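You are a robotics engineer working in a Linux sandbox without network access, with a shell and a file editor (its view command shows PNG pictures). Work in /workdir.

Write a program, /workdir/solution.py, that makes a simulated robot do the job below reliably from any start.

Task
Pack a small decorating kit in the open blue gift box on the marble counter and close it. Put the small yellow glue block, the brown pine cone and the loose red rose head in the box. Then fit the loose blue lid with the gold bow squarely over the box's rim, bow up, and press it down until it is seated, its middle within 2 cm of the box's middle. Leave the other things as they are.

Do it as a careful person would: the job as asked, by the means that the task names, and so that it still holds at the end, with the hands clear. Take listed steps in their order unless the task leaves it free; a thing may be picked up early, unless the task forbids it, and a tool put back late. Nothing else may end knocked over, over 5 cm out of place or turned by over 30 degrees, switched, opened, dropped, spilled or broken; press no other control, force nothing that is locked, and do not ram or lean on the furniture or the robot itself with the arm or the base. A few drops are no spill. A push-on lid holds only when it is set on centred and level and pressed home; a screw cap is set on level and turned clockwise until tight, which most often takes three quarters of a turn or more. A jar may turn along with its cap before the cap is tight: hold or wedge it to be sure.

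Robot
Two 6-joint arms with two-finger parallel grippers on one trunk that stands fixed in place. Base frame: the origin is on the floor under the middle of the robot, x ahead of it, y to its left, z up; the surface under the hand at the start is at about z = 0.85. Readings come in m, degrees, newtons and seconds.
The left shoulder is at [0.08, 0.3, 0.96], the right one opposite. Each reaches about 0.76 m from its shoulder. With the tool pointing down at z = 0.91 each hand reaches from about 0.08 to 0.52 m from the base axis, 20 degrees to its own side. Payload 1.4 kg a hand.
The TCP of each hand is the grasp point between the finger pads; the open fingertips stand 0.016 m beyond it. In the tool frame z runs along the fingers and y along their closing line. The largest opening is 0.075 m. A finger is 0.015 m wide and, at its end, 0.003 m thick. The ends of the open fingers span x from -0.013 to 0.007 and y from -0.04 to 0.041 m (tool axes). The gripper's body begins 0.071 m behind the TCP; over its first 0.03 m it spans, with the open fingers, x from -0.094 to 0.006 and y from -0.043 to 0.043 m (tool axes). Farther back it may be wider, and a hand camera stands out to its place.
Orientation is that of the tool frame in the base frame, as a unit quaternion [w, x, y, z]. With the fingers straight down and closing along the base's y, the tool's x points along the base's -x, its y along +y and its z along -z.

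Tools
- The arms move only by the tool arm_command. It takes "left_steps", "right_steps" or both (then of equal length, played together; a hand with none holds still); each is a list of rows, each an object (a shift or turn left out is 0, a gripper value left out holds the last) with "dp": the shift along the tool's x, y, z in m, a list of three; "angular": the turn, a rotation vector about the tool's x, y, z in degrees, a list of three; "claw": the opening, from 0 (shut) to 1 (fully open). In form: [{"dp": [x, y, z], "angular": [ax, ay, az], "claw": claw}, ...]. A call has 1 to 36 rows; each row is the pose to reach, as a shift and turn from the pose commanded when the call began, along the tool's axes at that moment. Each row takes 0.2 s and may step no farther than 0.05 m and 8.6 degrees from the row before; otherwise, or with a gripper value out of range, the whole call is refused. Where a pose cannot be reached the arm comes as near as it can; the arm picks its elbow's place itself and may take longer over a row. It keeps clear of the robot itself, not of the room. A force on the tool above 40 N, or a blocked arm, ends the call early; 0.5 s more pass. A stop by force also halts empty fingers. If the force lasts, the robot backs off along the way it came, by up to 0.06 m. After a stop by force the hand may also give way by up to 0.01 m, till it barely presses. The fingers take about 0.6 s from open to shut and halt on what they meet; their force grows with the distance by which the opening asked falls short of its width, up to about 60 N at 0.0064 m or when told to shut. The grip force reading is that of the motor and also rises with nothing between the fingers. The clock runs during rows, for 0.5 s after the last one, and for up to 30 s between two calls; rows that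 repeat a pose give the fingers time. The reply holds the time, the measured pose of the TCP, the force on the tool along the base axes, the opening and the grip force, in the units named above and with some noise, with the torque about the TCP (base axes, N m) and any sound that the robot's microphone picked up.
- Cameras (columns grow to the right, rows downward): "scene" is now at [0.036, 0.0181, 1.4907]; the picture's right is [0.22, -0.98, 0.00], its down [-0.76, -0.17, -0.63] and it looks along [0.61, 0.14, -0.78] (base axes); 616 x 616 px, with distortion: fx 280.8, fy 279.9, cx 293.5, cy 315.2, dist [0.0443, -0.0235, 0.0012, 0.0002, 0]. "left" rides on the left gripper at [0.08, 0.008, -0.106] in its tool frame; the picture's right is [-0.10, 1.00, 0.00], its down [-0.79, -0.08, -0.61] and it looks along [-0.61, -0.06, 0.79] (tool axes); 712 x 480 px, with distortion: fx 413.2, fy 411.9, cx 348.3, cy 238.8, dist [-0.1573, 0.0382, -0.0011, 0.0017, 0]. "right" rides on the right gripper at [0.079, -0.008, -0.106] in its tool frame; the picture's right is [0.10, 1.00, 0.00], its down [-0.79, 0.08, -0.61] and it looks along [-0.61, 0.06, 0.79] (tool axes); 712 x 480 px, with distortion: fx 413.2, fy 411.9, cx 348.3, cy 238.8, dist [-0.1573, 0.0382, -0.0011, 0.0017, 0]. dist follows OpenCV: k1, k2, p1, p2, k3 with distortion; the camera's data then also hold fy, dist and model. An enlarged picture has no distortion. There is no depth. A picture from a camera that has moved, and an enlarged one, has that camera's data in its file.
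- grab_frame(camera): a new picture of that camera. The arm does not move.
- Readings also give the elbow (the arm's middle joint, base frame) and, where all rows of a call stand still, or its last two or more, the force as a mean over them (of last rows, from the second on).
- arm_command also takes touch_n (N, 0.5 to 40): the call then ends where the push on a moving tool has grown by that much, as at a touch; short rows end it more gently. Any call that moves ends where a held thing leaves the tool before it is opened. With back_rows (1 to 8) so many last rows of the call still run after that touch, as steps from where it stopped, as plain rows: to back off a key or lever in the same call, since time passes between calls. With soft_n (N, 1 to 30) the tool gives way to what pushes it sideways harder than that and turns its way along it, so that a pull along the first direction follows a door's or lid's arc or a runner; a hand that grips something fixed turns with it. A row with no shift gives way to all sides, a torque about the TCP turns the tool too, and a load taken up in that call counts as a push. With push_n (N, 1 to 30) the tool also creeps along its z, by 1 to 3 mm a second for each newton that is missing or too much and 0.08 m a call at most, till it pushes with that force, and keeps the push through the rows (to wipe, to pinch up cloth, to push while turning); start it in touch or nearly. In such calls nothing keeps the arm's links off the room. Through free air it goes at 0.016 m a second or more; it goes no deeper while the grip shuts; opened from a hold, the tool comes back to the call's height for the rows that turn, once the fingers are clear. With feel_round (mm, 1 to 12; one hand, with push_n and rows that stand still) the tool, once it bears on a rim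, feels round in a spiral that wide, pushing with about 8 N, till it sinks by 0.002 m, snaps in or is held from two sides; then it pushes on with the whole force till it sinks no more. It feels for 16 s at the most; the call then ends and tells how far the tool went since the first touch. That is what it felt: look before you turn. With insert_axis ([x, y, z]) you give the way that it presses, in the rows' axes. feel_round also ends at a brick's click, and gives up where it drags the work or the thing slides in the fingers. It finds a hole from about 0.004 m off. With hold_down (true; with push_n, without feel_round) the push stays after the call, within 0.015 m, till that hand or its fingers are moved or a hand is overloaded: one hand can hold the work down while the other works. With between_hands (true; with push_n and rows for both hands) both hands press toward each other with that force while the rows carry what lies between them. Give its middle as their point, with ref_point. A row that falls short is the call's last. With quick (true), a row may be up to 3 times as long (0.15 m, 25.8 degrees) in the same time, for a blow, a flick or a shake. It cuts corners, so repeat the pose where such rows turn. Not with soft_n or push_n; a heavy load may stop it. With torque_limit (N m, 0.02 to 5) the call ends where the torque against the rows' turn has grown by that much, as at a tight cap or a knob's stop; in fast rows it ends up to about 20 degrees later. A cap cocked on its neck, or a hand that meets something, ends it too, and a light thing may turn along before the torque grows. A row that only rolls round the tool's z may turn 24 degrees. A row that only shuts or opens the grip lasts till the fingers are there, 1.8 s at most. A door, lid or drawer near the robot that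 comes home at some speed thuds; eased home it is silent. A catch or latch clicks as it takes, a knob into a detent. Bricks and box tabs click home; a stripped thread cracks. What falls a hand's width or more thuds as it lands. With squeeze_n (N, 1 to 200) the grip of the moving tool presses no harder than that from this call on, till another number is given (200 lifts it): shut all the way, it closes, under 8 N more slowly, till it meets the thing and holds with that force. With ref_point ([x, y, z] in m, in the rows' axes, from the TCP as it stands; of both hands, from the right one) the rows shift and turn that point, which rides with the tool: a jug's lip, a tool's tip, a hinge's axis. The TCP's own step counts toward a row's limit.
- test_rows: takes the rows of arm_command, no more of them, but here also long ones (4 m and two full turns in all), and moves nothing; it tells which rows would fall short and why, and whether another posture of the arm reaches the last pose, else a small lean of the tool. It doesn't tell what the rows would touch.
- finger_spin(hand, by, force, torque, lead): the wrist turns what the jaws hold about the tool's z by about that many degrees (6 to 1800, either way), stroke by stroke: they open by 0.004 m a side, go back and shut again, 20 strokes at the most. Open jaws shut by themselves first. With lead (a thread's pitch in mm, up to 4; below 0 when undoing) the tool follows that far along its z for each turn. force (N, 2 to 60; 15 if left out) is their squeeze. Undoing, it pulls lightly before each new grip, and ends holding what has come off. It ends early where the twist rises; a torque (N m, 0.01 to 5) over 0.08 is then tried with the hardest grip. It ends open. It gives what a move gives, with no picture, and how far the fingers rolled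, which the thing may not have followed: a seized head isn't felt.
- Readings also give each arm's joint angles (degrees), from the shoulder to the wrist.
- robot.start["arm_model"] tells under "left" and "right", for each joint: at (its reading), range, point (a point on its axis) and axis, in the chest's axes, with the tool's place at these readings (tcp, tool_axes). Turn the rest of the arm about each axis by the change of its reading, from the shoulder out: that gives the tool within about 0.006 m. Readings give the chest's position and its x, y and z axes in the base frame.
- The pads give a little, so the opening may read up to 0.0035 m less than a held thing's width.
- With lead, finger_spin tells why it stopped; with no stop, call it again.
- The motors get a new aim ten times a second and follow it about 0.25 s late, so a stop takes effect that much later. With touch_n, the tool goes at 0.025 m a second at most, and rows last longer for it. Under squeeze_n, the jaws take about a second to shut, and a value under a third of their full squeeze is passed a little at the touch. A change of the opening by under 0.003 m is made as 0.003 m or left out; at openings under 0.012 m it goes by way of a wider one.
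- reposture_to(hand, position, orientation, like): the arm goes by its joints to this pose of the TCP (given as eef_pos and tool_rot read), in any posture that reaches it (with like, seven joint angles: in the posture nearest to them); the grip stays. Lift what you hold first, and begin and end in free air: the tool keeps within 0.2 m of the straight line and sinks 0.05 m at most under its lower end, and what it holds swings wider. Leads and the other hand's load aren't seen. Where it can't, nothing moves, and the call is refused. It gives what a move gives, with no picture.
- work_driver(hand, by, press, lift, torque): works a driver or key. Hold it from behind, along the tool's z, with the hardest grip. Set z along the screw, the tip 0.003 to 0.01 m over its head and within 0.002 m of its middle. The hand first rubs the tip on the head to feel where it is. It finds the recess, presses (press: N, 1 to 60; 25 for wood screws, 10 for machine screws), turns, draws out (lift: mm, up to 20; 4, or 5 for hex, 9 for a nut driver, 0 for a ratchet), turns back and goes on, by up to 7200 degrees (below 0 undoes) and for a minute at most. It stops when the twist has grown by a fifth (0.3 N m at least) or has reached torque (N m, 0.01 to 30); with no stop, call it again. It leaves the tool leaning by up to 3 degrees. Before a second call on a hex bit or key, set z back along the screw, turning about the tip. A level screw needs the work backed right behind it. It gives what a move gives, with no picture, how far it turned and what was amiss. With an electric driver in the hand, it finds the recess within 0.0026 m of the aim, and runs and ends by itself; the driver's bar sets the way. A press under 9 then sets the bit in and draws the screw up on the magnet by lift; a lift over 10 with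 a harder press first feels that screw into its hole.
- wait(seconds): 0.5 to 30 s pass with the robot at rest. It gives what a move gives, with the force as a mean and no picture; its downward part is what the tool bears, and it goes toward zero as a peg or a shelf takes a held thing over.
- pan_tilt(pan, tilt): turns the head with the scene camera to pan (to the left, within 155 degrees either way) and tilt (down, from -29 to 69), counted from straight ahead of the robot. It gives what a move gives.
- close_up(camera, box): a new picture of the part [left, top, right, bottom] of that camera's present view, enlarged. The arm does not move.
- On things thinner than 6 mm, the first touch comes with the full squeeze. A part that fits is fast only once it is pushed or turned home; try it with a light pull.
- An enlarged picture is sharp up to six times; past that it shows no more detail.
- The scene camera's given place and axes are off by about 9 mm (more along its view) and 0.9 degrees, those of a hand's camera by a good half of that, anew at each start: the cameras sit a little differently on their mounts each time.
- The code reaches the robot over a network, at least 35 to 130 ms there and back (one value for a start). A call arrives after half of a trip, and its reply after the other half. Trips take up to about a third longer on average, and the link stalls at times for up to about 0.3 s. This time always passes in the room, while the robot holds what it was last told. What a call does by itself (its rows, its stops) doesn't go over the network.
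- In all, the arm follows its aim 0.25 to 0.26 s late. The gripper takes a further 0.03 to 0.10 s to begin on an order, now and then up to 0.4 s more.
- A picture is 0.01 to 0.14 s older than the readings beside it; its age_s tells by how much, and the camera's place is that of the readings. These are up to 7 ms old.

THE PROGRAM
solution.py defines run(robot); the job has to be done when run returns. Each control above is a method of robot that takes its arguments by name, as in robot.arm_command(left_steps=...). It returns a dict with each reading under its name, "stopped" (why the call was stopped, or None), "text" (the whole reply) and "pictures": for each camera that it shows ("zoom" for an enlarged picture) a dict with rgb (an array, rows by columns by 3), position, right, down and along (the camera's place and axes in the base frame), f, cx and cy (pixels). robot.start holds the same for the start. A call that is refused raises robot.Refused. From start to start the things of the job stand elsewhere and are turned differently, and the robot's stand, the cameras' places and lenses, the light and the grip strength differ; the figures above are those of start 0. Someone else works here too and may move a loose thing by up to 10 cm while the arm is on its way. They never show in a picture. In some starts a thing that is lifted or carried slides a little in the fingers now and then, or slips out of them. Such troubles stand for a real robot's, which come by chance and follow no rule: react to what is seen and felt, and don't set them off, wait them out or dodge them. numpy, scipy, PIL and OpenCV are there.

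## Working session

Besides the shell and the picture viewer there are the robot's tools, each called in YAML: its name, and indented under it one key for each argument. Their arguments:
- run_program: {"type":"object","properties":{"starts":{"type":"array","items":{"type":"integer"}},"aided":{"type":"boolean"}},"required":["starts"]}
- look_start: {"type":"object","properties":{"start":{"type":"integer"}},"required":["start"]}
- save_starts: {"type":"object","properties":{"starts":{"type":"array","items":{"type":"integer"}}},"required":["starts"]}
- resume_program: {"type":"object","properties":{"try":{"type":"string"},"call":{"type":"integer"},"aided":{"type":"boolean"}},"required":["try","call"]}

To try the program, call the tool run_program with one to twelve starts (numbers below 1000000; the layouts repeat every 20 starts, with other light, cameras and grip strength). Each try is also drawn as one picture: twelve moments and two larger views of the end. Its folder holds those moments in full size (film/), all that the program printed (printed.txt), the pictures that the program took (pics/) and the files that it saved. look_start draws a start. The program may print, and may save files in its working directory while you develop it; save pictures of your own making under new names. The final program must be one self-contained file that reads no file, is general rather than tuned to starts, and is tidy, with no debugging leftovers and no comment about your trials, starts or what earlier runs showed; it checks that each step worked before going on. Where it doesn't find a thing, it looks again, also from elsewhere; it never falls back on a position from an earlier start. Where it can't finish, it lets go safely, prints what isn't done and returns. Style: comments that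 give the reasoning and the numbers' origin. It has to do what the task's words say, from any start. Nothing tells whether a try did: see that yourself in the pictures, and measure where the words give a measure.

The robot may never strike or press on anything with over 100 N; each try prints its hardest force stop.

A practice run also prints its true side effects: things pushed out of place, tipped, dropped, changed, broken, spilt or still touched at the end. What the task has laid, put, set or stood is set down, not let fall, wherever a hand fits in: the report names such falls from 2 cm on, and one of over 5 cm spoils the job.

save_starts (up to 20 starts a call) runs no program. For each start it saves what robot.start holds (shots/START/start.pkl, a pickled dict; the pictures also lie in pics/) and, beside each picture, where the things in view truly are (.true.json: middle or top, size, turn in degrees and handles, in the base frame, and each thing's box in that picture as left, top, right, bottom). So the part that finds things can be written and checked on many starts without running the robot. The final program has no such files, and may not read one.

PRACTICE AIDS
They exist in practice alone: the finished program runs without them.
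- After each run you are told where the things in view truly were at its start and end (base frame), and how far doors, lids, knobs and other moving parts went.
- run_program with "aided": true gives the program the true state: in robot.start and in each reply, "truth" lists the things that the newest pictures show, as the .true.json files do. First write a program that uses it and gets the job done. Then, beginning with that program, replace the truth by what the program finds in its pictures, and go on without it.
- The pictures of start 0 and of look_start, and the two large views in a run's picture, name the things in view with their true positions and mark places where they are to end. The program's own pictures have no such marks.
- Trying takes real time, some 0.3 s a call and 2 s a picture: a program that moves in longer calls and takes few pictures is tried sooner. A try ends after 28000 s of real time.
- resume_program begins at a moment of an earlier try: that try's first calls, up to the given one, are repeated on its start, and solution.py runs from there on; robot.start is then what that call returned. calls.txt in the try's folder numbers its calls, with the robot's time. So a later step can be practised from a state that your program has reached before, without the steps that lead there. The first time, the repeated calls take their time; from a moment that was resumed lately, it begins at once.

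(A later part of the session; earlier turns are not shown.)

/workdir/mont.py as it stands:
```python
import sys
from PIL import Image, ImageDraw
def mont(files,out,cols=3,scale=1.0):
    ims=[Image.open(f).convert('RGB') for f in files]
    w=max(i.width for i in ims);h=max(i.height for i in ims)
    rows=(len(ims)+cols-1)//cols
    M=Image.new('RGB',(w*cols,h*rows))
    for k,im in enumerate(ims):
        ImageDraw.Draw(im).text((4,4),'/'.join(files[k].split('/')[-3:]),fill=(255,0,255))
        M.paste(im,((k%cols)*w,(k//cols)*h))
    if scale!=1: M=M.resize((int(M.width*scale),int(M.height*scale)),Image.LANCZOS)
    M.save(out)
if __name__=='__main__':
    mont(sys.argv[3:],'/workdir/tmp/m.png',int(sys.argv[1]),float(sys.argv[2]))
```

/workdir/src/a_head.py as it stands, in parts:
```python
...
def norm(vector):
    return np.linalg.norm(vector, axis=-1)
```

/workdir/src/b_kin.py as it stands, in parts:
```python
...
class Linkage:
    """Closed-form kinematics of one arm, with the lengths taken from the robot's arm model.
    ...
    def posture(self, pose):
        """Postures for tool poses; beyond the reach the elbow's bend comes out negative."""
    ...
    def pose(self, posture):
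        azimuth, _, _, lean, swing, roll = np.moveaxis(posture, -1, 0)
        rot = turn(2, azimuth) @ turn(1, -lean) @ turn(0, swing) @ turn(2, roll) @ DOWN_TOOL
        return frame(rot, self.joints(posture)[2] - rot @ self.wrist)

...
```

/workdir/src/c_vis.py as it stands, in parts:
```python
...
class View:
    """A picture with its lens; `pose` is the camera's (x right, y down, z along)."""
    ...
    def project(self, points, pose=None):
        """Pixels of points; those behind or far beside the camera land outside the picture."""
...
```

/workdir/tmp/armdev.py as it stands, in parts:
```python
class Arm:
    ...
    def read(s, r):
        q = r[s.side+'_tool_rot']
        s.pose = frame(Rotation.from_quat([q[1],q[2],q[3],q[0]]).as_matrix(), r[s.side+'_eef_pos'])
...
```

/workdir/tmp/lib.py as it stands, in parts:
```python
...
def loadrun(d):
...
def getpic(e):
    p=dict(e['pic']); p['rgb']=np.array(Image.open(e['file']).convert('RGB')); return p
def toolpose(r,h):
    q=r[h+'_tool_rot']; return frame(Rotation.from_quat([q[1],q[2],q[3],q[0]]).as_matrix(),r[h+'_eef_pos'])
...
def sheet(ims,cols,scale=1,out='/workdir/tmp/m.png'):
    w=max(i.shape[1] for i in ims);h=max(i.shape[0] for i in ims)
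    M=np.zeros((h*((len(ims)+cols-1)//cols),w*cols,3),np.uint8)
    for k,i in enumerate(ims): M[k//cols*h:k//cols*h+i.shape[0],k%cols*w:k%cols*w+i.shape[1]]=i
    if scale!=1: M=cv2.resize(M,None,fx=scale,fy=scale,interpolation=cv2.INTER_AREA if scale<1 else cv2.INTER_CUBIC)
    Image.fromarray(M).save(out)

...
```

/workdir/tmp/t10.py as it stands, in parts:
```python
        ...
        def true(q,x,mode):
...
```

View /workdir/start0/pics/000_scene.png

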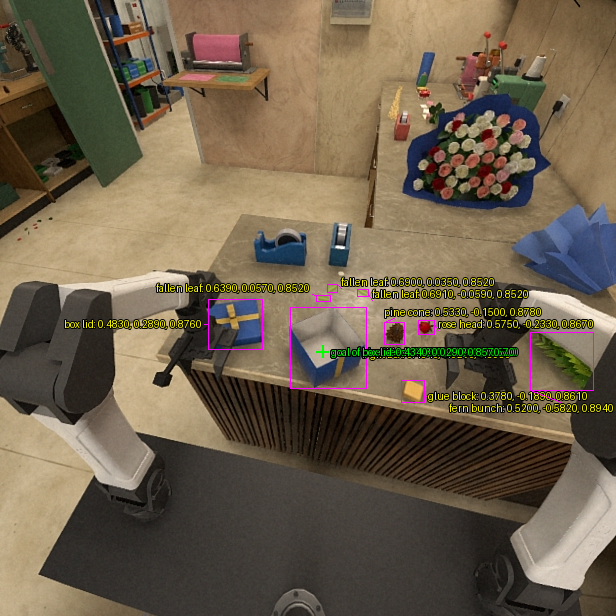

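```bash
cd /workdir && cat tmp/t10.py tmp/t11.py tmp/exp.py; cat shots/0/pics/000_scene.true.json | head -c 3000; ls runs/004_start0 runs/004_start0/pics; cat runs/004_start0/calls.txt | head -50
```

```text
exec(open('/workdir/tmp/lib.py').read())
fits=pickle.load(open('/workdir/tmp/fits.pkl','rb'))
old={e['file']:(nm,T,T0) for s,e,nm,T,T0,_,_ in fits}
for s in (0,10,17):
    log,_=loadrun(f'/workdir/runs/003_start{s}'); st=log[0][2]
    HV=handviews(f'/workdir/runs/003_start{s}')
    for h in ('left','right'):
        L=Linkage(st,h); O=[]
        for e,v,tool in HV:
            if e['file'] in old and e['cam']==h:
                nm,T,T0=old[e['file']]; f=Fit(v,lid_edges if nm=='box lid' else box_edges,v.pose@inverse(v.told)@T,6,(.05,.1))
                O.append((L.posture(tool)[0],inverse(tool)@v.pose,inverse(v.pose)@f.pose,T0,nm=='box lid',f.weight))
        def true(q,x,mode):
            az,up,fo,le,sw,ro=q
            d=x[:6].copy()
            if mode>=1:
                e,p,w=L.joints(q); tip=L.pose(q)[:3,3]; r=lambda a:norm((a-L.base)[:2])
                d[1]+=x[14]*(r(w)-0.3); d[2]+=x[15]*(r(w)-r(e)-0.25); d[3]+=x[16]*(np.sin(le)-0.4); d[4]+=x[17]*np.sin(sw)
            T=L.pose(q+np.array([d[0],d[1],d[1]+d[2],-(d[1]+d[2]+d[3]),d[4],d[5]]))
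            if mode>=2: T=nudged(T,np.r_[x[18:21],0,0,0])
            return T
        for mode in (0,1,2):
            def res(x,raw=False):
                out=[]
                for q,eye,rel,T0,islid,W in O:
                    T=true(q,x,mode)@nudged(eye,x[6:12])@rel
                    d=difference(T,nudged(T0,[0,0,0,0,0,x[12+islid]])); out.append(d)
                out=np.array(out)
                if raw: return out
                return np.r_[(out/np.repeat([.001,.004],3)).ravel(),x[:6]/.05,x[6:9]/.002,x[9:12]/.007,x[12:14]/.005,x[14:18]/.1,x[18:21]/.01]
            x=least_squares(res,np.zeros(21)).x; r=res(x,True)
            print(s,h,mode,'rms mm',(r[:,:3].std(0)*1000).round(1),'deg',np.degrees(r[:,3:].std(0)).round(2),'dq',np.degrees(x[:6]).round(1),'eye',(x[6:9]*1000).round(1),np.degrees(x[9:12]).round(1),'sag',np.degrees(x[14:18]).round(1),(x[18:]*1000).round(1))
exec(open('/workdir/tmp/lib.py').read())
SKEW=np.radians(9)
for s in range(20):
    if s==3: continue
    st=pickle.load(open(f'/workdir/shots/{s}/start.pkl','rb')); tr={t['name']:t for t in json.load(open(f'/workdir/shots/{s}/pics/000_scene.true.json'))['things']}
    lid=truepose(tr['box lid'])@frame(turn(2,np.pi/2)); box=truepose(tr['gift box'])
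    al=np.radians(np.arange(-20,61,5.))
    def G(base,yaw,z,beta=0): return shifted(base@frame(turn(2,yaw-np.pi/2+SKEW)@turn(0,beta)@turn(1,-al)@DOWN_TOOL,[0,0,0.047]),[0,0,z])
    L=Linkage(st,'left'); R=Linkage(st,'right')
    pick=np.max([L.room(L.posture(G(lid,y,0))) for y in (0,np.pi)],0)
    pick2=np.max([L.room(L.posture(G(lid,y+d,0,b))) for y in (0,np.pi) for d in np.radians([-20,0,20]) for b in (0,)],0)
    place=lambda A:np.max([np.minimum(*[A.room(A.posture(G(box,y,z))) for z in(0.07,0.115)]) for y in np.arange(4)*np.pi/2],0)
    def rng(x): 
        ok=np.degrees(al[x>0.008]).round().astype(int); return '%12s'%(f'{ok.min()}..{ok.max()}' if len(ok) else 'none(%d)'%(x.max()*1000))
    print('%2d'%s,'pick',rng(pick),'pick+-20',rng(pick2),'placeL',rng(place(L)),'placeR',rng(place(R)),'r lid %.2f box L %.2f R %.2f'%(norm((lid[:3,3]-L.base)[:2]),norm((box[:3,3]-L.base)[:2]),norm((box[:3,3]-R.base)[:2])))
def run(robot):
    np.set_printoptions(suppress=True,linewidth=200,precision=3)
    robot = Logged(robot)
    tr = {t['name']: t for t in robot.start['truth']}
    L,R=Arm(robot,'left'),Arm(robot,'right')
    for a in (L,R): a.line(shifted(a.cmd,[-0.02,0,0.11])); look(a)
    lid=truepose(tr['box lid'])@frame(turn(2,np.pi/2))
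    robot.pan_tilt(pan=10,tilt=50)
    # low views
    for eye in ([0.31,0.24,0.895],[0.33,0.35,0.885]):
        T=aimcam(L,np.array(eye),[0.483,0.289,0.875],[np.pi]); L.joint(shifted(T,[0,0,0.03])); L.line(T); v=look(L); robot.close_up(camera='left',box=[200,60,500,260]); L.line(shifted(T,[0,0,0.05]))
    G=lid@frame(turn(2,-np.pi/2)@turn(1,-0.35)@DOWN_TOOL,[0,0,0.049])
    print(L.link.posture(G))
    rel=inverse(lid)@G
    L.joint(shifted(G,[-0.03,0,0.06]))
    for k,up in enumerate((0.025,0.0,0.0)):
        v=look(L); f=Fit(v,lid_edges,slide(v,lid_edges,lid,60) if k==0 else lid); lid=f.pose
        print('fit',f.share,f.count,lid[:3,3],np.degrees(vector_of(lid[:3,:3])))
        T=shifted(lid@rel,[0,0,up]); L.line(nudged(L.cmd,difference(T,L.pose))); settle(L,T)
    v=look(L); print('before',(inverse(Fit(v,lid_edges,lid).pose)@L.pose))
    r=L.rows([L.cmd]*2,claw=0.0); print(r['text']); L.width=r['left_width']
    v=look(L); f=Fit(v,lid_edges,lid); print('gripped',f.share,f.count,inverse(f.pose)@L.pose); held=inverse(L.pose)@f.pose
    r=L.line(shifted(L.cmd,[0,0,0.08])); print(r['text'][:250])
    v=look(L); f=Fit(v,lid_edges,L.pose@held); print('lifted',f.share,f.count,inverse(f.pose)@L.pose)
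    L.joint(L.link.aim([0.42,0.12,1.10],0.9,-0.5,0.0))
    v=look(L); f=Fit(v,lid_edges,L.pose@held); print('tilted',f.share,f.count,inverse(f.pose)@L.pose)
    zoom(robot,f.pose[:3,3],70)
    c=f.pose[:3,3]
    R.joint(aimcam(R,np.array([0.40,-0.16,1.03]),c,np.linspace(-3.1,3.1,32))); v=look(R)
    u,w=v.project(c); robot.close_up(camera='right',box=[int(u-150),max(0,int(w-120)),int(u+150),int(w+120)])
    robot.save()
{"time_s": 0.0, "things": [{"name": "glue block", "centre": [0.378, -0.189, 0.861], "size": [0.04, 0.04, 0.022], "yaw": -106.0, "tilt": 0, "foot_top_z": [0.85, 0.872], "box": [401, 380, 424, 402]}, {"name": "gift box", "centre": [0.434, 0.029, 0.898], "size": [0.131, 0.131, 0.097], "yaw": -51.0, "tilt": 0, "foot_top_z": [0.85, 0.947], "box": [290, 307, 366, 388]}, {"name": "pine cone", "centre": [0.533, -0.15, 0.878], "size": [0.044, 0.044, 0.056], "yaw": 80.0, "tilt": 0, "foot_top_z": [0.85, 0.906], "box": [384, 322, 404, 344]}, {"name": "rose head", "centre": [0.575, -0.233, 0.867], "size": [0.039, 0.04, 0.035], "yaw": 114.0, "tilt": 0, "foot_top_z": [0.85, 0.885], "box": [418, 320, 434, 334]}, {"name": "box lid", "centre": [0.483, 0.289, 0.876], "size": [0.139, 0.139, 0.052], "yaw": 22.0, "tilt": 0, "foot_top_z": [0.85, 0.902], "box": [208, 299, 262, 349]}, {"name": "fern bunch", "centre": [0.52, -0.582, 0.894], "size": [0.294, 0.398, 0.088], "yaw": -90.0, "tilt": 0, "foot_top_z": [0.85, 0.938], "box": [530, 332, 593, 390]}, {"name": "rose petal", "centre": [0.622, 0.453, 0.852], "size": [0.034, 0.035, 0.004], "yaw": -100.0, "tilt": 0, "foot_top_z": [0.85, 0.854]}, {"name": "fallen leaf", "centre": [0.691, -0.059, 0.852], "size": [0.045, 0.027, 0.004], "yaw": 60.0, "tilt": 0, "foot_top_z": [0.85, 0.854], "box": [357, 289, 368, 296]}, {"name": "fallen leaf",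 "centre": [0.639, 0.057, 0.852], "size": [0.045, 0.027, 0.004], "yaw": -90.0, "tilt": 0, "foot_top_z": [0.85, 0.854], "box": [316, 295, 330, 301]}, {"name": "fallen leaf", "centre": [0.69, 0.035, 0.852], "size": [0.045, 0.027, 0.004], "yaw": -40.0, "tilt": 0, "foot_top_z": [0.85, 0.854], "box": [327, 284, 337, 292]}]}runs/004_start0:
calls.txt
film
film.png
log.pkl
pics
printed.txt
solution.py

runs/004_start0/pics:
000_left.json
000_left.png
000_right.json
000_right.png
000_scene.json
000_scene.png
002_left.json
002_left.png
004_right.json
004_right.png
009_left.json
009_left.png
010_zoom.json
010_zoom.png
014_left.json
014_left.png
016_zoom.json
016_zoom.png
019_left.json
019_left.png
025_left.json
025_left.png
030_left.json
030_left.png
035_left.json
035_left.png
038_left.json
038_left.png
040_left.json
040_left.png
042_left.json
042_left.png
043_scene.json
043_scene.png
044_zoom.json
044_zoom.png
046_right.json
046_right.png
047_zoom.json
047_zoom.png
1 1.6 s arm_command
2 1.6 s grab_frame
3 3.3 s arm_command
4 3.3 s grab_frame
5 4.5 s pan_tilt
6 6.8 s arm_command
7 7.8 s arm_command
8 7.8 s grab_frame
9 7.9 s close_up
10 9.1 s arm_command
11 10.8 s arm_command
12 11.8 s arm_command
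13 11.9 s grab_frame
14 12.0 s close_up
15 13.1 s arm_command
16 15.5 s arm_command
17 15.6 s grab_frame
18 16.9 s arm_command
19 17.8 s arm_command
20 18.8 s arm_command
21 19.8 s arm_command
22 19.8 s grab_frame
23 20.9 s arm_command
24 21.8 s arm_command
25 22.8 s arm_command
26 22.8 s grab_frame
27 23.7 s arm_command
28 24.7 s arm_command
29 25.6 s arm_command
30 26.6 s arm_command
31 26.6 s grab_frame
32 28.3 s arm_command
33 28.3 s grab_frame
34 29.7 s arm_command
35 29.8 s grab_frame
36 32.4 s arm_command
37 32.5 s grab_frame
38 32.6 s grab_frame
39 32.7 s close_up
40 37.1 s arm_command
41 37.1 s grab_frame
42 37.2 s close_up
```

```bash
cd /workdir && cat > tmp/lay.py <<'E'
import json,glob,numpy as np,pickle
for s in range(20):
    if s==3: continue
    T={}
    for f in glob.glob(f'shots/{s}/pics/*.true.json'):
        d=json.load(open(f)); d=d if isinstance(d,list) else d.get('things',d)
        for t in d: T[t['name']]=t
    if s==0: print(T.keys())
    out=[]
    for n in ('gift box','box lid','glue block','pine cone','rose head'):
        t=T.get(n)
        out.append('%s(%.3f %.3f %4.0f)'%(n[:4],t['centre'][0],t['centre'][1],t.get('yaw',0)) if t else n+' ?')
    st=pickle.load(open(f'shots/{s}/start.pkl','rb'))
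    print(s,' '.join(out),np.round(st['left_eef_pos'],2),np.round(st['right_eef_pos'],2))
E
python tmp/lay.py
```

```text
dict_keys(['glue block', 'gift box', 'pine cone', 'rose head', 'box lid', 'fern bunch', 'rose petal', 'fallen leaf'])
0 gift(0.434 0.029  -51) box (0.483 0.289   22) glue(0.378 -0.189 -106) pine(0.533 -0.150   80) rose(0.575 -0.233  114) [0.31 0.3  0.89] [ 0.4  -0.3   0.88]
1 gift(0.467 -0.007 -175) box (0.491 0.210   47) glue(0.420 -0.129  -20) pine(0.630 -0.172 -174) rose(0.510 -0.176  -89) [0.4  0.3  0.89] [ 0.4  -0.3   0.88]
2 gift(0.485 0.016 -100) box (0.594 0.344  147) glue(0.559 -0.182  152) pine(0.623 -0.073  -19) rose(0.486 -0.205  -35) [0.4  0.3  0.88] [ 0.4  -0.3   0.88]
4 gift(0.482 0.073   36) box (0.480 0.363 -116) glue(0.418 -0.082  -52) pine(0.539 -0.125  107) rose(0.607 -0.204   18) [0.31 0.3  0.89] [ 0.4  -0.3   0.89]
5 gift(0.550 0.035   -8) box (0.469 0.336   87) glue(0.372 -0.147  164) pine(0.554 -0.168   -7) rose(0.465 -0.100  134) [0.31 0.3  0.88] [ 0.4  -0.3   0.88]
6 gift(0.457 0.101 -119) box (0.568 0.289  176) glue(0.540 -0.125  -68) pine(0.580 -0.192  -79) rose(0.397 -0.078  -38) [0.4  0.3  0.89] [ 0.4  -0.3   0.89]
7 gift(0.513 0.001  -15) box (0.607 0.201  -98) glue(0.426 -0.257  108) pine(0.463 -0.160  138) rose(0.559 -0.213  -25) [0.4  0.3  0.89] [ 0.31 -0.3   0.88]
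8 gift(0.581 0.001   94) box (0.488 0.329  161) glue(0.369 0.007  -39) pine(0.605 -0.156  -53) rose(0.514 -0.202  159) [0.39 0.3  0.89] [ 0.4  -0.3   0.88]
9 gift(0.554 -0.068  -84) box (0.474 0.282   65) glue(0.504 -0.216  -85) pine(0.589 -0.219 -135) rose(0.427 -0.156 -157) [0.31 0.3  0.89] [ 0.4  -0.3   0.88]
10 gift(0.502 -0.032  140) box (0.583 0.167  -78) glue(0.423 -0.195 -144) pine(0.534 -0.184   37) rose(0.479 -0.261  -89) [0.4  0.3  0.88] [ 0.4  -0.3   0.88]
11 gift(0.446 0.133    4) box (0.425 0.312   87) glue(0.402 -0.074 -170) pine(0.502 -0.086 -104) rose(0.539 -0.183 -168) [0.3  0.3  0.88] [ 0.4  -0.3   0.88]
12 gift(0.541 0.027  -57) box (0.635 0.279  -54) glue(0.583 -0.135  -83) pine(0.665 -0.242 -101) rose(0.599 -0.206  170) [0.4  0.3  0.88] [ 0.4  -0.3   0.88]
13 gift(0.469 -0.033   51) box (0.581 0.172  -28) glue(0.457 -0.194  151) pine(0.604 -0.141 -140) rose(0.626 -0.215 -130) [0.4  0.3  0.89] [ 0.4  -0.3   0.88]
14 gift(0.558 -0.079   89) box (0.477 0.195   36) glue(0.432 -0.177  156) pine(0.546 -0.192   19) rose(0.587 -0.261   99) [0.39 0.3  0.89] [ 0.4  -0.3   0.88]
15 gift(0.632 -0.056    0) box (0.572 0.167  129) glue(0.475 -0.163  138) pine(0.581 -0.200   54) rose(0.449 -0.253   -8) [0.39 0.3  0.89] [ 0.4  -0.3   0.88]
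16 gift(0.510 0.019  179) box (0.541 0.351 -179) glue(0.554 -0.111  -78) pine(0.493 -0.182  147) rose(0.610 -0.170  -80) [0.4  0.3  0.89] [ 0.4  -0.3   0.88]
17 gift(0.642 -0.047   94) box (0.639 0.144  166) glue(0.504 -0.196   50) pine(0.652 -0.165 -126) rose(0.617 -0.241   69) [0.4  0.3  0.89] [ 0.4  -0.3   0.88]
18 gift(0.479 -0.058   37) box (0.482 0.217  163) glue(0.502 -0.232   32) pine(0.652 -0.208  -37) rose(0.606 -0.301  131) [0.4  0.3  0.88] [ 0.39 -0.3   0.88]
19 gift(0.562 -0.037   23) box (0.498 0.210    5) glue(0.453 -0.252  127) pine(0.649 -0.171  -87) rose(0.585 -0.250   25) [0.4  0.3  0.89] [ 0.4  -0.3   0.88]
```

View /workdir/runs/004_start0/film.png

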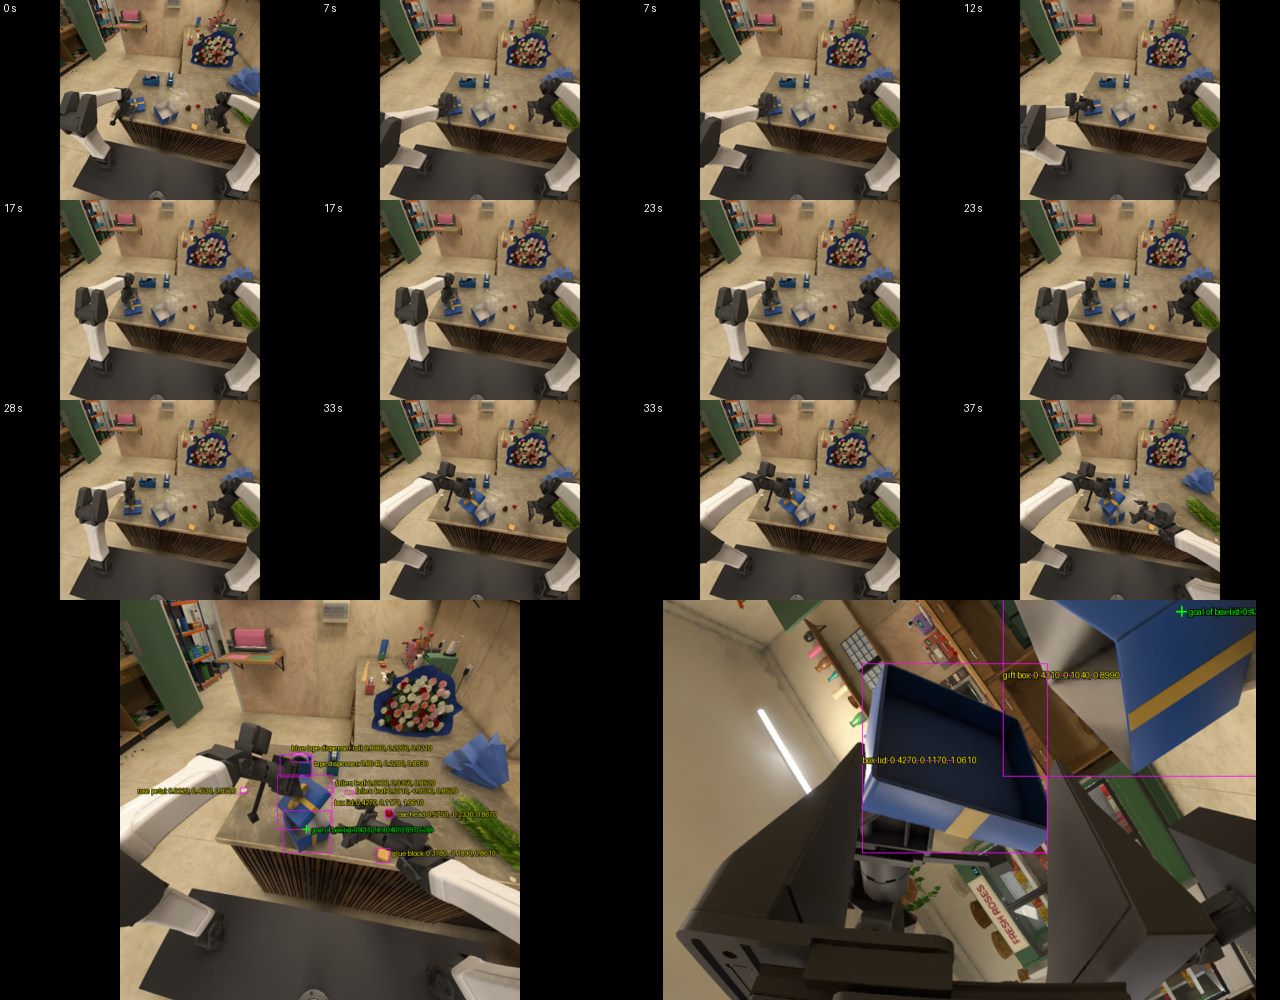

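```bash
cd /workdir && cat runs/004_start0/printed.txt | head -80; python mont.py 3 0.7 runs/004_start0/pics/{010_zoom,016_zoom,019_left,035_left,040_left,044_zoom,046_right,047_zoom,043_scene}.png
```

```text
cal right [-8.9 -0.   6.5] [ 0.07 -0.1  -0.06]
aimcam 0.5582573121258756 [-11.  -3. 126.  54.  22.  21.] [0.438 0.276 0.905]
aimcam 0.5716187763443301 [ 10.   2. 130.  56. -27. -12.] [0.453 0.301 0.902]
(array([-0.042,  0.469,  1.791,  0.321,  0.142,  0.402]), np.float64(0.7461401767985802))
cal left [0.2 1.8 0.3] [-0.17  0.01  0.2 ]
fit 0.7358490566037735 78 [0.495 0.292 0.855] [ -3.102  -2.536 113.085]
  settle [ 1.9  1.4 -0.4] [ 0.4 -0.6  0.5]
  settle [-1.2 -0.5 -0.6] [-0.2  0.2 -0.2]
  settle [-1.6 -0.2 -0.6] [-0.1  0.2 -0.2]
  settled [-1.  -0.5  1.2] [-0.2  0.  -0.3]
cal left [0.3 1.9 0.2] [-0.08  0.01  0.04]
fit 0.6276595744680851 59 [0.493 0.29  0.853] [ -3.406  -2.506 113.273]
  settle [ 0.  -0.3 -3.4] [0.  0.2 0.1]
  settle [-0.7 -0.  -1.8] [-0.   0.3  0.1]
  settle [0.  0.3 0.2] [0.  0.1 0.1]
  settled [0.  0.3 0.2] [0.  0.1 0.1]
cal left [0.2 1.9 0.1] [-0.13  0.01  0.12]
fit 0.6436781609195402 56 [0.491 0.29  0.853] [ -3.144  -2.572 113.42 ]
  settle [-1.5  0.  -0. ] [0.2 0.3 0.3]
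  settle [-1.1  0.3  0.1] [ 0.1  0.3 -0.1]
  settle [-1.1  0.4 -0. ] [ 0.1  0.3 -0.1]
  settled [-0.6  0.3 -0. ] [ 0.2  0.2 -0.1]
cal left [ 0.2  2.  -0.3] [-0.23  0.    0.28]
before [[-0.008  1.    -0.003 -0.001]
 [ 0.939  0.007 -0.345 -0.001]
 [-0.345 -0.006 -0.939  0.049]
 [ 0.     0.     0.     1.   ]]
t: 28.3
left_eef_pos: [0.4893, 0.2886, 0.9022]
left_tool_rot: [0.201, -0.205, 0.958, 0.031]
left_force: [1.3, -0.1, 2.4]
left_mean force: [0.18, 0.5, 1.92]
left_ft_torque: [-0.19, 0.16, 0.0]
left_width: 0.0168
left_gripper_force: 59.7
left_joint angles: [2.6, 25.1, 0.0, 92.0, 41.2, 99.1, 25.0]
left_elbow: [0.1921, 0.2939, 1.199]
right_eef_pos: [0.3782, -0.3012, 0.9902]
right_tool_rot: [-0.004, 0.0, 1.0, 0.002]
right_force: [0.5, -0.3, -0.6]
right_mean force: [0.85, -0.27, -1.11]
right_ft_torque: [-0.01, -0.02, 0.0]
right_width: 0.075
right_gripper_force: 0.1
right_joint angles: [-0.3, 20.5, 0.0, 78.0, 81.9, 89.8, -0.3]
right_elbow: [0.173, -0.3009, 1.2069]
left joints allow a turn about the tool's z of: [150.0, -90.0]
chest position: [-0.0, 0.0001, 0.96]
chest axes: [[1.0, 0.0, 0.0], [0.0, 1.0, 0.0], [0.0, 0.0, 1.0]]
head pan, tilt: [10.0, 50.1]
gripped 0.8068181818181818 71 [[-0.138  0.99   0.035  0.   ]
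 [ 0.931  0.142 -0.338  0.001]
 [-0.339 -0.014 -0.941  0.049]
 [ 0.     0.     0.     1.   ]]
t: 29.7
left_eef_pos: [0.482, 0.2894, 0.9673]
left_tool_rot: [0.177, -0.202, 0.962, 0.037]
left_force: [-2.8, 0.3, -3.6]
left_ft_torque: [-0.05, -0.08, 0.0]
left_width: 0.0167
left_gripper_force: 59.9
left_joint angles: [2.6, 24.5, 0.0, 77.4, 59.1, 9
lifted 0.8202247191011236 73 [[-0.165  0.986  0.01   0.001]
 [ 0.917  0.157 -0.366 -0.001]
 [-0.363 -0.051 -0.931  0.05 ]
 [ 0.     0.     0.     1.   ]]
tilted 0.6292134831460674 56 [[-0.165  0.986  0.011  0.001]
 [ 0.917  0.158 -0.367 -0.001]
 [-0.364 -0.051 -0.93   0.05 ]
 [ 0.     0.     0.     1.   ]]
aimcam 0.6051255524184765 [ 34. -12. 115.  81.  25.  58.] [ 0.396 -0.029  1.054]
cal right [-8.8  0.   6.7] [-0.02 -0.09  0.1 ]
```

View /workdir/tmp/m.png

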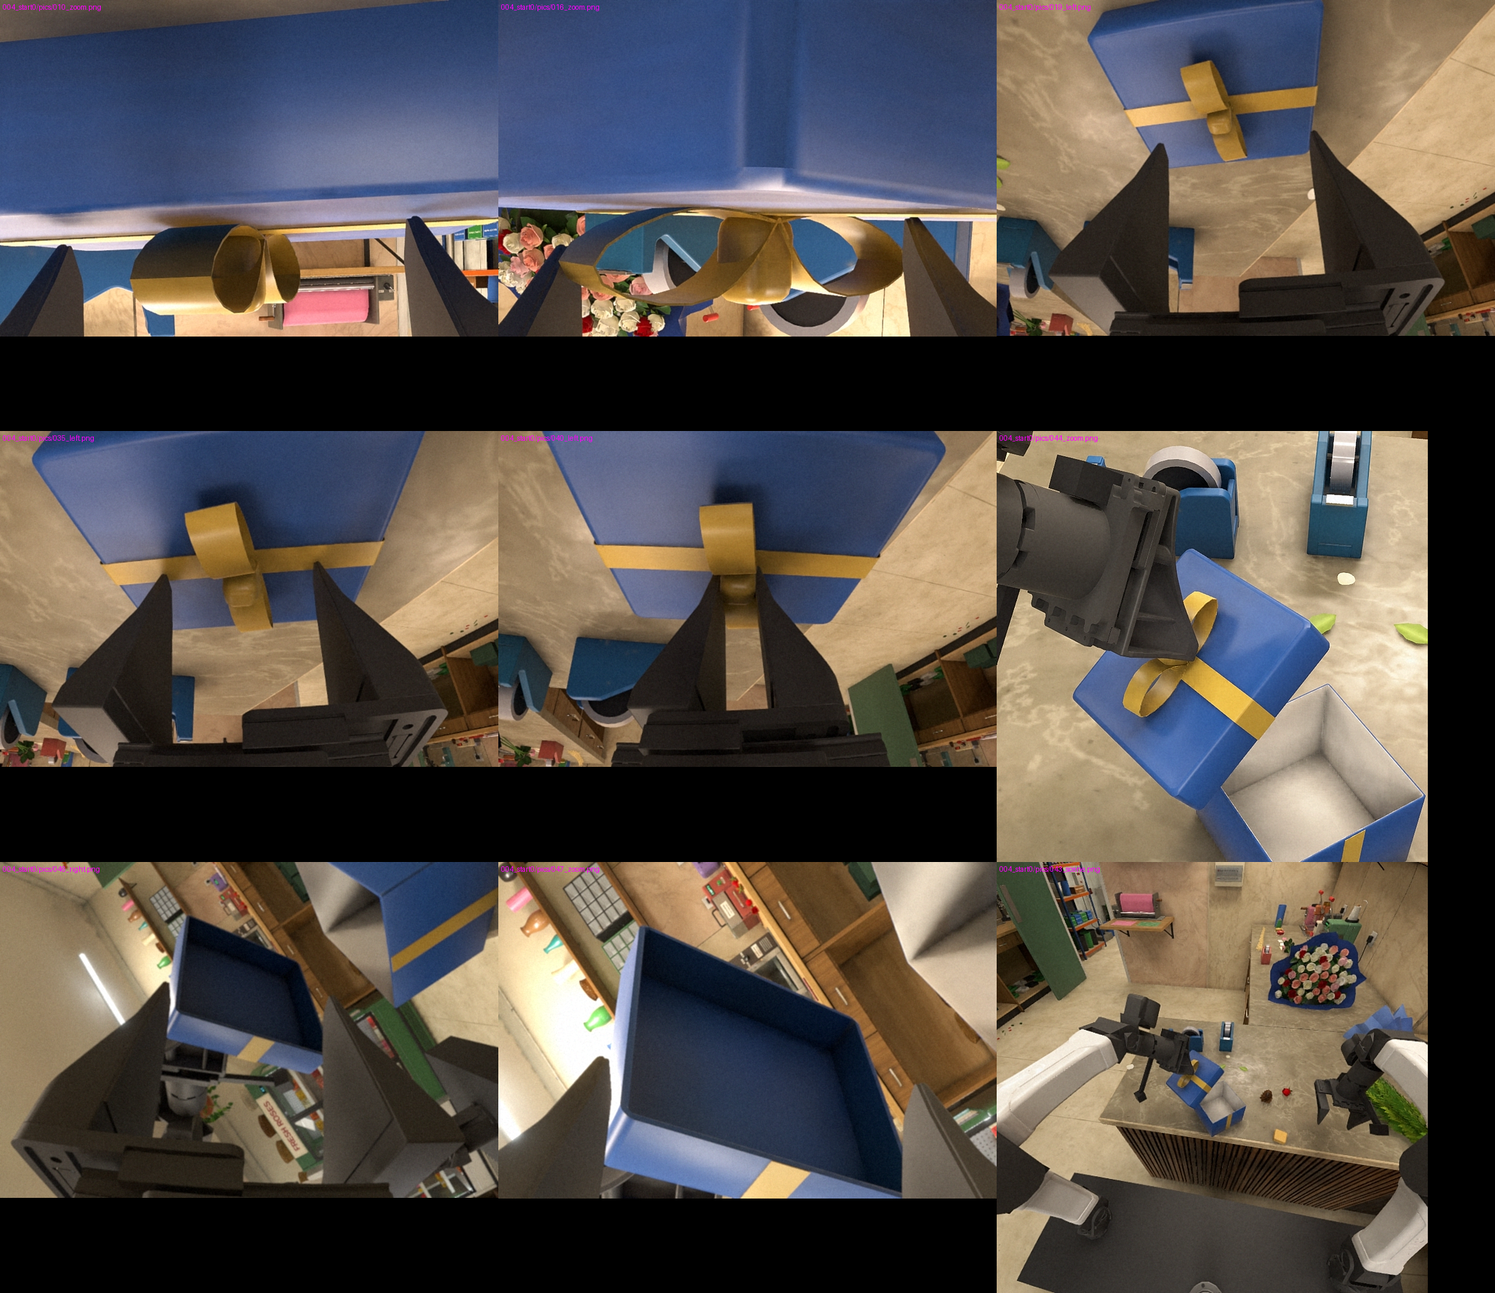

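```bash
cd /workdir && cat > tmp/t12.py <<'E'
exec(open('/workdir/tmp/lib.py').read())
def J(q): return np.array([q[0],q[1],q[2]-q[1],-(q[3]+q[2]),q[4],q[5]])
for run in ('004_start0','003_start10'):
    log,_=loadrun('/workdir/runs/'+run); st=log[0][2]
    for h in ('left','right'):
        L=Linkage(st,h); print(run,h,L.base,L.offset,round(L.upper,4),round(L.fore,4),round(L.neck,4),L.wrist*1000, np.degrees(L.range).tolist())
        prev=J(L.posture(toolpose(st,h)))
        for name,kw,r in log:
            c=r.get('notes',{}).get('cmd')
            if name=='arm_command' and c and c[0]==h:
                q=J(L.posture(toolpose(r,h))); qc=J(L.posture(c[1]))
                print(' moved',np.degrees(q-prev).round(1),' cmd-read',np.degrees(qc-q).round(2), r[h+'_force']); prev=q
E
python tmp/t12.py
```

```text
004_start0 left [0.06 0.3  0.96] 0.020000249998437525 0.264 0.2523 0.0739 [ -43.98    0.   -166.29] [[-148.0, 173.0], [-88.0, 118.00000000000001], [0.0, 0.0], [2.0, 175.0], [-88.0, 88.0], [2.0, 178.0], [-118.00000000000001, 118.00000000000001]]
 moved [  0.2  -7.8 -16.   24.6   0.   -0.1]  cmd-read [-0.19 -0.58 -0.55  0.34 -0.    0.07] [-2.8, -0.6, -4.2]
 moved [-11.3  -6.9  36.1 -82.8  21.8  20.9]  cmd-read [-0.12 -0.49  0.55 -0.87  0.17  0.11] [4.0, 1.4, -1.3]
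 moved [-0.1  3.2  4.2 -8.6  0.1 -0. ]  cmd-read [-0.01  0.69  0.53 -0.79  0.05  0.12] [-0.9, 0.0, 3.4]
 moved [ 0.1 -5.3 -6.2 12.8 -0.  -0.1]  cmd-read [-0.07 -0.5  -0.61  0.3   0.08  0.24] [1.4, 0.5, -3.2]
 moved [ 20.8   5.9   0.9  -9.8 -49.1 -31.7]  cmd-read [ 0.26  0.5   0.39 -0.47 -0.47 -0.48] [0.7, -0.5, 2.8]
 moved [ 0.2  4.3  3.5 -8.5 -0.8 -0.1]  cmd-read [ 0.09  0.86  0.66 -0.32  0.33 -0.38] [-0.2, -1.2, 5.7]
 moved [ 0.  -5.6 -5.5 13.1 -0.1 -0. ]  cmd-read [ 0.08 -0.66 -0.51  0.39  0.4  -0.34] [-0.2, -0.7, -3.2]
 moved [-12.4  22.3 -46.9  61.2  35.7  34.2]  cmd-read [-0.2   0.64 -0.64  0.41  0.12  0.18] [-8.2, 1.8, -3.7]
 moved [ 0.1  7.  -2.1 -7.2  0.3  0.5]  cmd-read [-0.2   0.6  -0.44 -0.27  0.65  0.49] [-3.0, 1.5, 0.3]
 moved [-0.   0.1  0.  -0.7  0.9  0.5]  cmd-read [-0.16  0.48 -0.16 -0.3   0.33  0.35] [-0.6, -0.4, 0.1]
 moved [ 0.   0.1 -0.1  0.  -0.1  0. ]  cmd-read [-0.12  0.29  0.21 -0.34  0.13  0.2 ] [-0.1, 0.2, 0.7]
 moved [ 0.   0.1  0.3 -0.2  0.1  0.1]  cmd-read [-0.1   0.04  0.3  -0.19 -0.16 -0.03] [-1.4, 1.5, 0.9]
 moved [-0.  -0.1  5.2 -5.5 -0.4 -0. ]  cmd-read [-0.12  0.43  0.46 -0.55 -0.13  0.04] [2.1, 0.0, 1.8]
 moved [-0.   0.1  0.2 -0.4  0.   0. ]  cmd-read [-0.12  0.62  0.56 -0.56 -0.12  0.13] [-0.8, 0.7, 1.9]
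 moved [-0.   0.1  0.3 -0.3 -0.   0. ]  cmd-read [-0.1   0.74  0.32 -0.29 -0.08  0.2 ] [-0.4, -0.2, 1.2]
 moved [-0.  0.  0. -0.  0.  0.]  cmd-read [-0.16  0.72  0.32  0.05  0.1   0.39] [0.0, 0.1, 2.0]
 moved [-0.1 -0.1  0.1  0.   0.2  0.4]  cmd-read [-0.16  0.74  0.23  0.41  0.17  0.23] [-1.7, 0.5, 0.9]
 moved [-0. -0. -0.  0.  0.  0.]  cmd-read [-0.16  0.76  0.16  0.74  0.24  0.06] [-2.3, 0.7, 0.9]
 moved [ 0.  -0.   0.   0.1 -0.  -0. ]  cmd-read [-0.17  0.79  0.09  0.95  0.34 -0.1 ] [-1.6, 0.0, 0.7]
 moved [-0.1  0.  -0.2  0.2  0.1  0.4]  cmd-read [-0.07  0.75  0.27  0.76  0.24 -0.53] [1.3, -0.1, 2.4]
 moved [  0.1  -0.5 -14.7  18.1  -0.1  -0.3]  cmd-read [-0.13 -0.56 -0.73  0.23  0.31 -0.27] [-2.8, 0.3, -3.6]
 moved [-12.5 -27.7  18.9 -22.7 -37.1 -24.5]  cmd-read [-0.14 -0.81  0.54 -0.97 -0.63 -0.24] [5.9, -1.2, 3.0]
004_start0 right [ 0.06 -0.3   0.96] 0.020000249998437525 0.264 0.2522 0.0739 [ -44.05   -0.   -166.32] [[-148.0, 173.0], [-88.0, 118.00000000000001], [0.0, 0.0], [2.0, 175.0], [-88.0, 88.0], [2.0, 178.0], [-118.00000000000001, 118.00000000000001]]
 moved [ -0.   -6.1 -15.1  22.2  -0.    0. ]  cmd-read [ 0.03 -0.69 -0.44  0.21  0.01 -0.03] [-0.1, 0.2, -2.7]
 moved [  33.8  -31.7   61.2 -110.6   25.1   57.8]  cmd-read [ 0.38 -0.58  0.67 -0.87  0.05  0.25] [1.1, 0.2, 0.8]
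003_start10 left [0.06 0.3  0.96] 0.020000249998437525 0.264 0.2522 0.074 [ -43.96    0.   -166.33] [[-148.0, 173.0], [-88.0, 118.00000000000001], [0.0, 0.0], [2.0, 175.0], [-88.0, 88.0], [2.0, 178.0], [-118.00000000000001, 118.00000000000001]]
 moved [ -0.1  -8.4 -14.7  23.8   0.    0.1]  cmd-read [ 0.07 -0.52 -0.37  0.2  -0.   -0.07] [-3.5, 0.9, -3.3]
 moved [ 40.  -20.7   2.4 -10.5   0.1   0.2]  cmd-read [-0.03 -0.33  0.03 -0.12 -0.12 -0.02] [2.8, 1.3, 4.5]
 moved [-43.7  11.9   6.8 -16.5 -19.9  51.6]  cmd-read [ 0.05  0.73  0.28 -0.42 -0.47  0.  ] [-1.4, 1.0, 0.6]
 moved [ -3.1  27.7 -41.   24.1   4.1  14.7]  cmd-read [-0.1   1.14 -1.21  0.82  0.31  0.24] [-12.0, 1.0, -6.5]
 moved [ -5.1 -14.7  28.9 -23.3   8.1  29.9]  cmd-read [-0.15 -0.48  0.03 -0.12  0.36  0.36] [8.6, 0.1, 2.9]
 moved [0.  0.  0.  0.1 0.1 0.1]  cmd-read [-0.18 -0.49  0.02 -0.19  0.28  0.25] [1.2, 0.7, -1.4]
 moved [-0.   0.1 -0.2  0.2 -0.1 -0.1]  cmd-read [-0.18 -0.6   0.2  -0.34  0.4   0.39] [0.1, 0.3, -1.2]
 moved [-0.  -0.1  0.1 -0.1  0.2  0.3]  cmd-read [-0.15 -0.51  0.08 -0.22  0.23  0.06] [3.5, -0.5, 0.3]
 moved [  3.6  20.3 -37.   24.7  -5.8  18.2]  cmd-read [ 0.12  0.51 -0.22  0.26 -0.33  0.43] [10.2, -2.0, 5.3]
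 moved [  -5.5  -38.    56.6  -36.7   20.  -199.3]  cmd-read [-0.05 -0.75  0.7  -0.77  0.06 -0.72] [7.2, -1.4, 3.3]
 moved [  3.6   4.   -7.6  12.4 -14.8 113.4]  cmd-read [ 0.31  0.52 -0.66  0.57 -0.44  0.36] [-3.5, -0.8, -2.4]
 moved [-34.5  19.2 -31.2  17.3  17.1  22.8]  cmd-read [-0.04  0.67 -0.64  0.59  0.29  0.25] [-1.3, 2.5, -1.3]
 moved [ -4.3 -11.9  20.7 -10.9   9.2 -33.3]  cmd-read [-0.07 -0.67  0.36 -0.43  0.17 -0.3 ] [4.2, -5.6, 3.2]
 moved [  4.6  12.2 -15.2   3.8  -6.6  24.8]  cmd-read [ 0.24  0.75 -0.7   0.48 -0.19  0.5 ] [-6.9, 7.7, -4.4]
 moved [-7.4  2.3 -7.9 11.1  9.6 -6.1]  cmd-read [-0.06  0.68 -0.55  0.51  0.4  -0.06] [-0.4, 0.3, 0.9]
 moved [-3.3  0.  -5.3  8.1  0.8  3.1]  cmd-read [-0.15 -0.51 -0.82  0.52  0.46  0.43] [-2.0, 5.5, -5.4]
 moved [ 95.1 -32.6  31.6 -13.8 -21.9 -40. ]  cmd-read [ 0.07 -0.68  0.71 -0.67 -0.26 -0.19] [4.3, 3.3, 3.8]
003_start10 right [ 0.06 -0.3   0.96] 0.020000249998437525 0.264 0.2522 0.0739 [ -44.      0.   -166.32] [[-148.0, 173.0], [-88.0, 118.00000000000001], [0.0, 0.0], [2.0, 175.0], [-88.0, 88.0], [2.0, 178.0], [-118.00000000000001, 118.00000000000001]]
 moved [ -0.1  -8.4 -14.4  23.6  -0.    0. ]  cmd-read [ 0.13 -0.52 -0.61  0.32  0.01 -0.01] [-3.5, 0.8, -3.7]
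 moved [-39.2 -20.6   1.9 -10.4  -0.6  -0.8]  cmd-read [-0.16 -0.35  0.01 -0.25  0.47  0.49] [2.6, -1.3, 2.9]
 moved [ 58.   17.7  -2.   -7.4  19.8 -11.8]  cmd-read [-0.02  0.68 -0.78  0.06  0.5  -0.39] [-1.8, -1.7, -0.8]
 moved [ -3.5 -23.2  34.4 -33.7  -1.7 118.2]  cmd-read [-0.24 -0.33  0.25 -0.35 -0.1   0.27] [3.7, 2.0, 2.3]
 moved [  16.9   29.2  -44.8   36.7  -14.8 -181.6]  cmd-read [ 0.09  0.39 -0.31  0.22 -0.23 -0.26] [-2.5, -2.9, -1.4]
 moved [ 0.   0.2 -0.4  0.4 -0.1 -0.2]  cmd-read [ 0.09  0.15  0.06 -0.18 -0.15 -0.06] [-3.4, -1.6, -3.5]
 moved [-0.   0.   0.  -0.1  0.2  0.1]  cmd-read [ 0.13  0.13  0.04 -0.11 -0.34 -0.18] [0.1, -0.2, 0.0]
 moved [ 0.  -0.1  0.1 -0.1 -0.3  0. ]  cmd-read [ 0.11  0.21 -0.08 -0.03 -0.09 -0.2 ] [-0.4, -0.8, 0.0]
 moved [  7.7   4.1  -4.8   4.8 -15.1  44.2]  cmd-read [ 0.17  0.9  -0.94  0.42 -0.47  0.12] [-6.6, -5.5, -5.6]
 moved [-5.  -0.4 -9.9 11.   2.3 68.3]  cmd-read [-0.07 -0.85 -0.12  0.02  0.14  0.26] [-1.5, -0.2, -4.0]
 moved [  4.1  -2.3   7.4  -4.8   1.4 -70.7]  cmd-read [ 0.18 -0.25 -0.16 -0.    0.05 -0.38] [-3.3, -2.2, -3.5]
 moved [-28.4   3.3   3.   -8.   35.6 130.5]  cmd-read [-0.16  0.59 -0.03 -0.24  0.28  0.41] [-6.4, 0.2, -2.9]
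 moved [  20.8  -12.1    8.5   -5.6  -19.1 -209.7]  cmd-read [ 0.22 -0.79  0.22 -0.14 -0.39 -0.44] [2.7, -0.7, 0.4]
 moved [ 2.6 -3.6 -2.3  5.6 -1.2 -2.4]  cmd-read [ 0.27 -0.59 -0.52  0.41 -0.44 -0.47] [3.5, 0.4, 0.7]
 moved [-73.3 -12.4  10.1   1.1  -6.4 115.5]  cmd-read [-0.08 -0.71  0.61 -0.28 -0.1   0.08] [2.5, -1.4, 3.1]
```

```bash
cd /workdir
cat > tmp/t13.py <<'E'
exec(open('/workdir/tmp/lib.py').read())
ims=[]
for s in (0,10,17):
    tr={t['name']:t for t in json.load(open(f'/workdir/shots/{s}/pics/000_scene.true.json'))['things']}
    log,pics=loadrun(f'/workdir/runs/003_start{s}')
    for nm in ('glue block','pine cone','rose head'):
        c=np.array(tr[nm]['centre']); C=[]
        for e in pics:
            v=View(getpic(e)); p=v.project(c); size=0.05*v.focal[0]/norm(c-v.pose[:3,3])
            if 20<p[0]<v.rgb.shape[1]-20 and 20<p[1]<v.rgb.shape[0]-(150 if e['cam']!='scene' else 20): C.append((size,e['file'],cv2.resize(cv2.getRectSubPix(v.rgb,(int(size*2),int(size*2)),tuple(map(float,p))),(200,200),interpolation=cv2.INTER_CUBIC).clip(0,255).astype(np.uint8)))
        C.sort(key=lambda x:-x[0]); C=C[:7]
        ims+= [c[2] for c in C]+[np.zeros((200,200,3),np.uint8)]*(7-len(C))
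sheet(ims,7,0.9)
E
python tmp/t13.py
```

```text
(no output)
```

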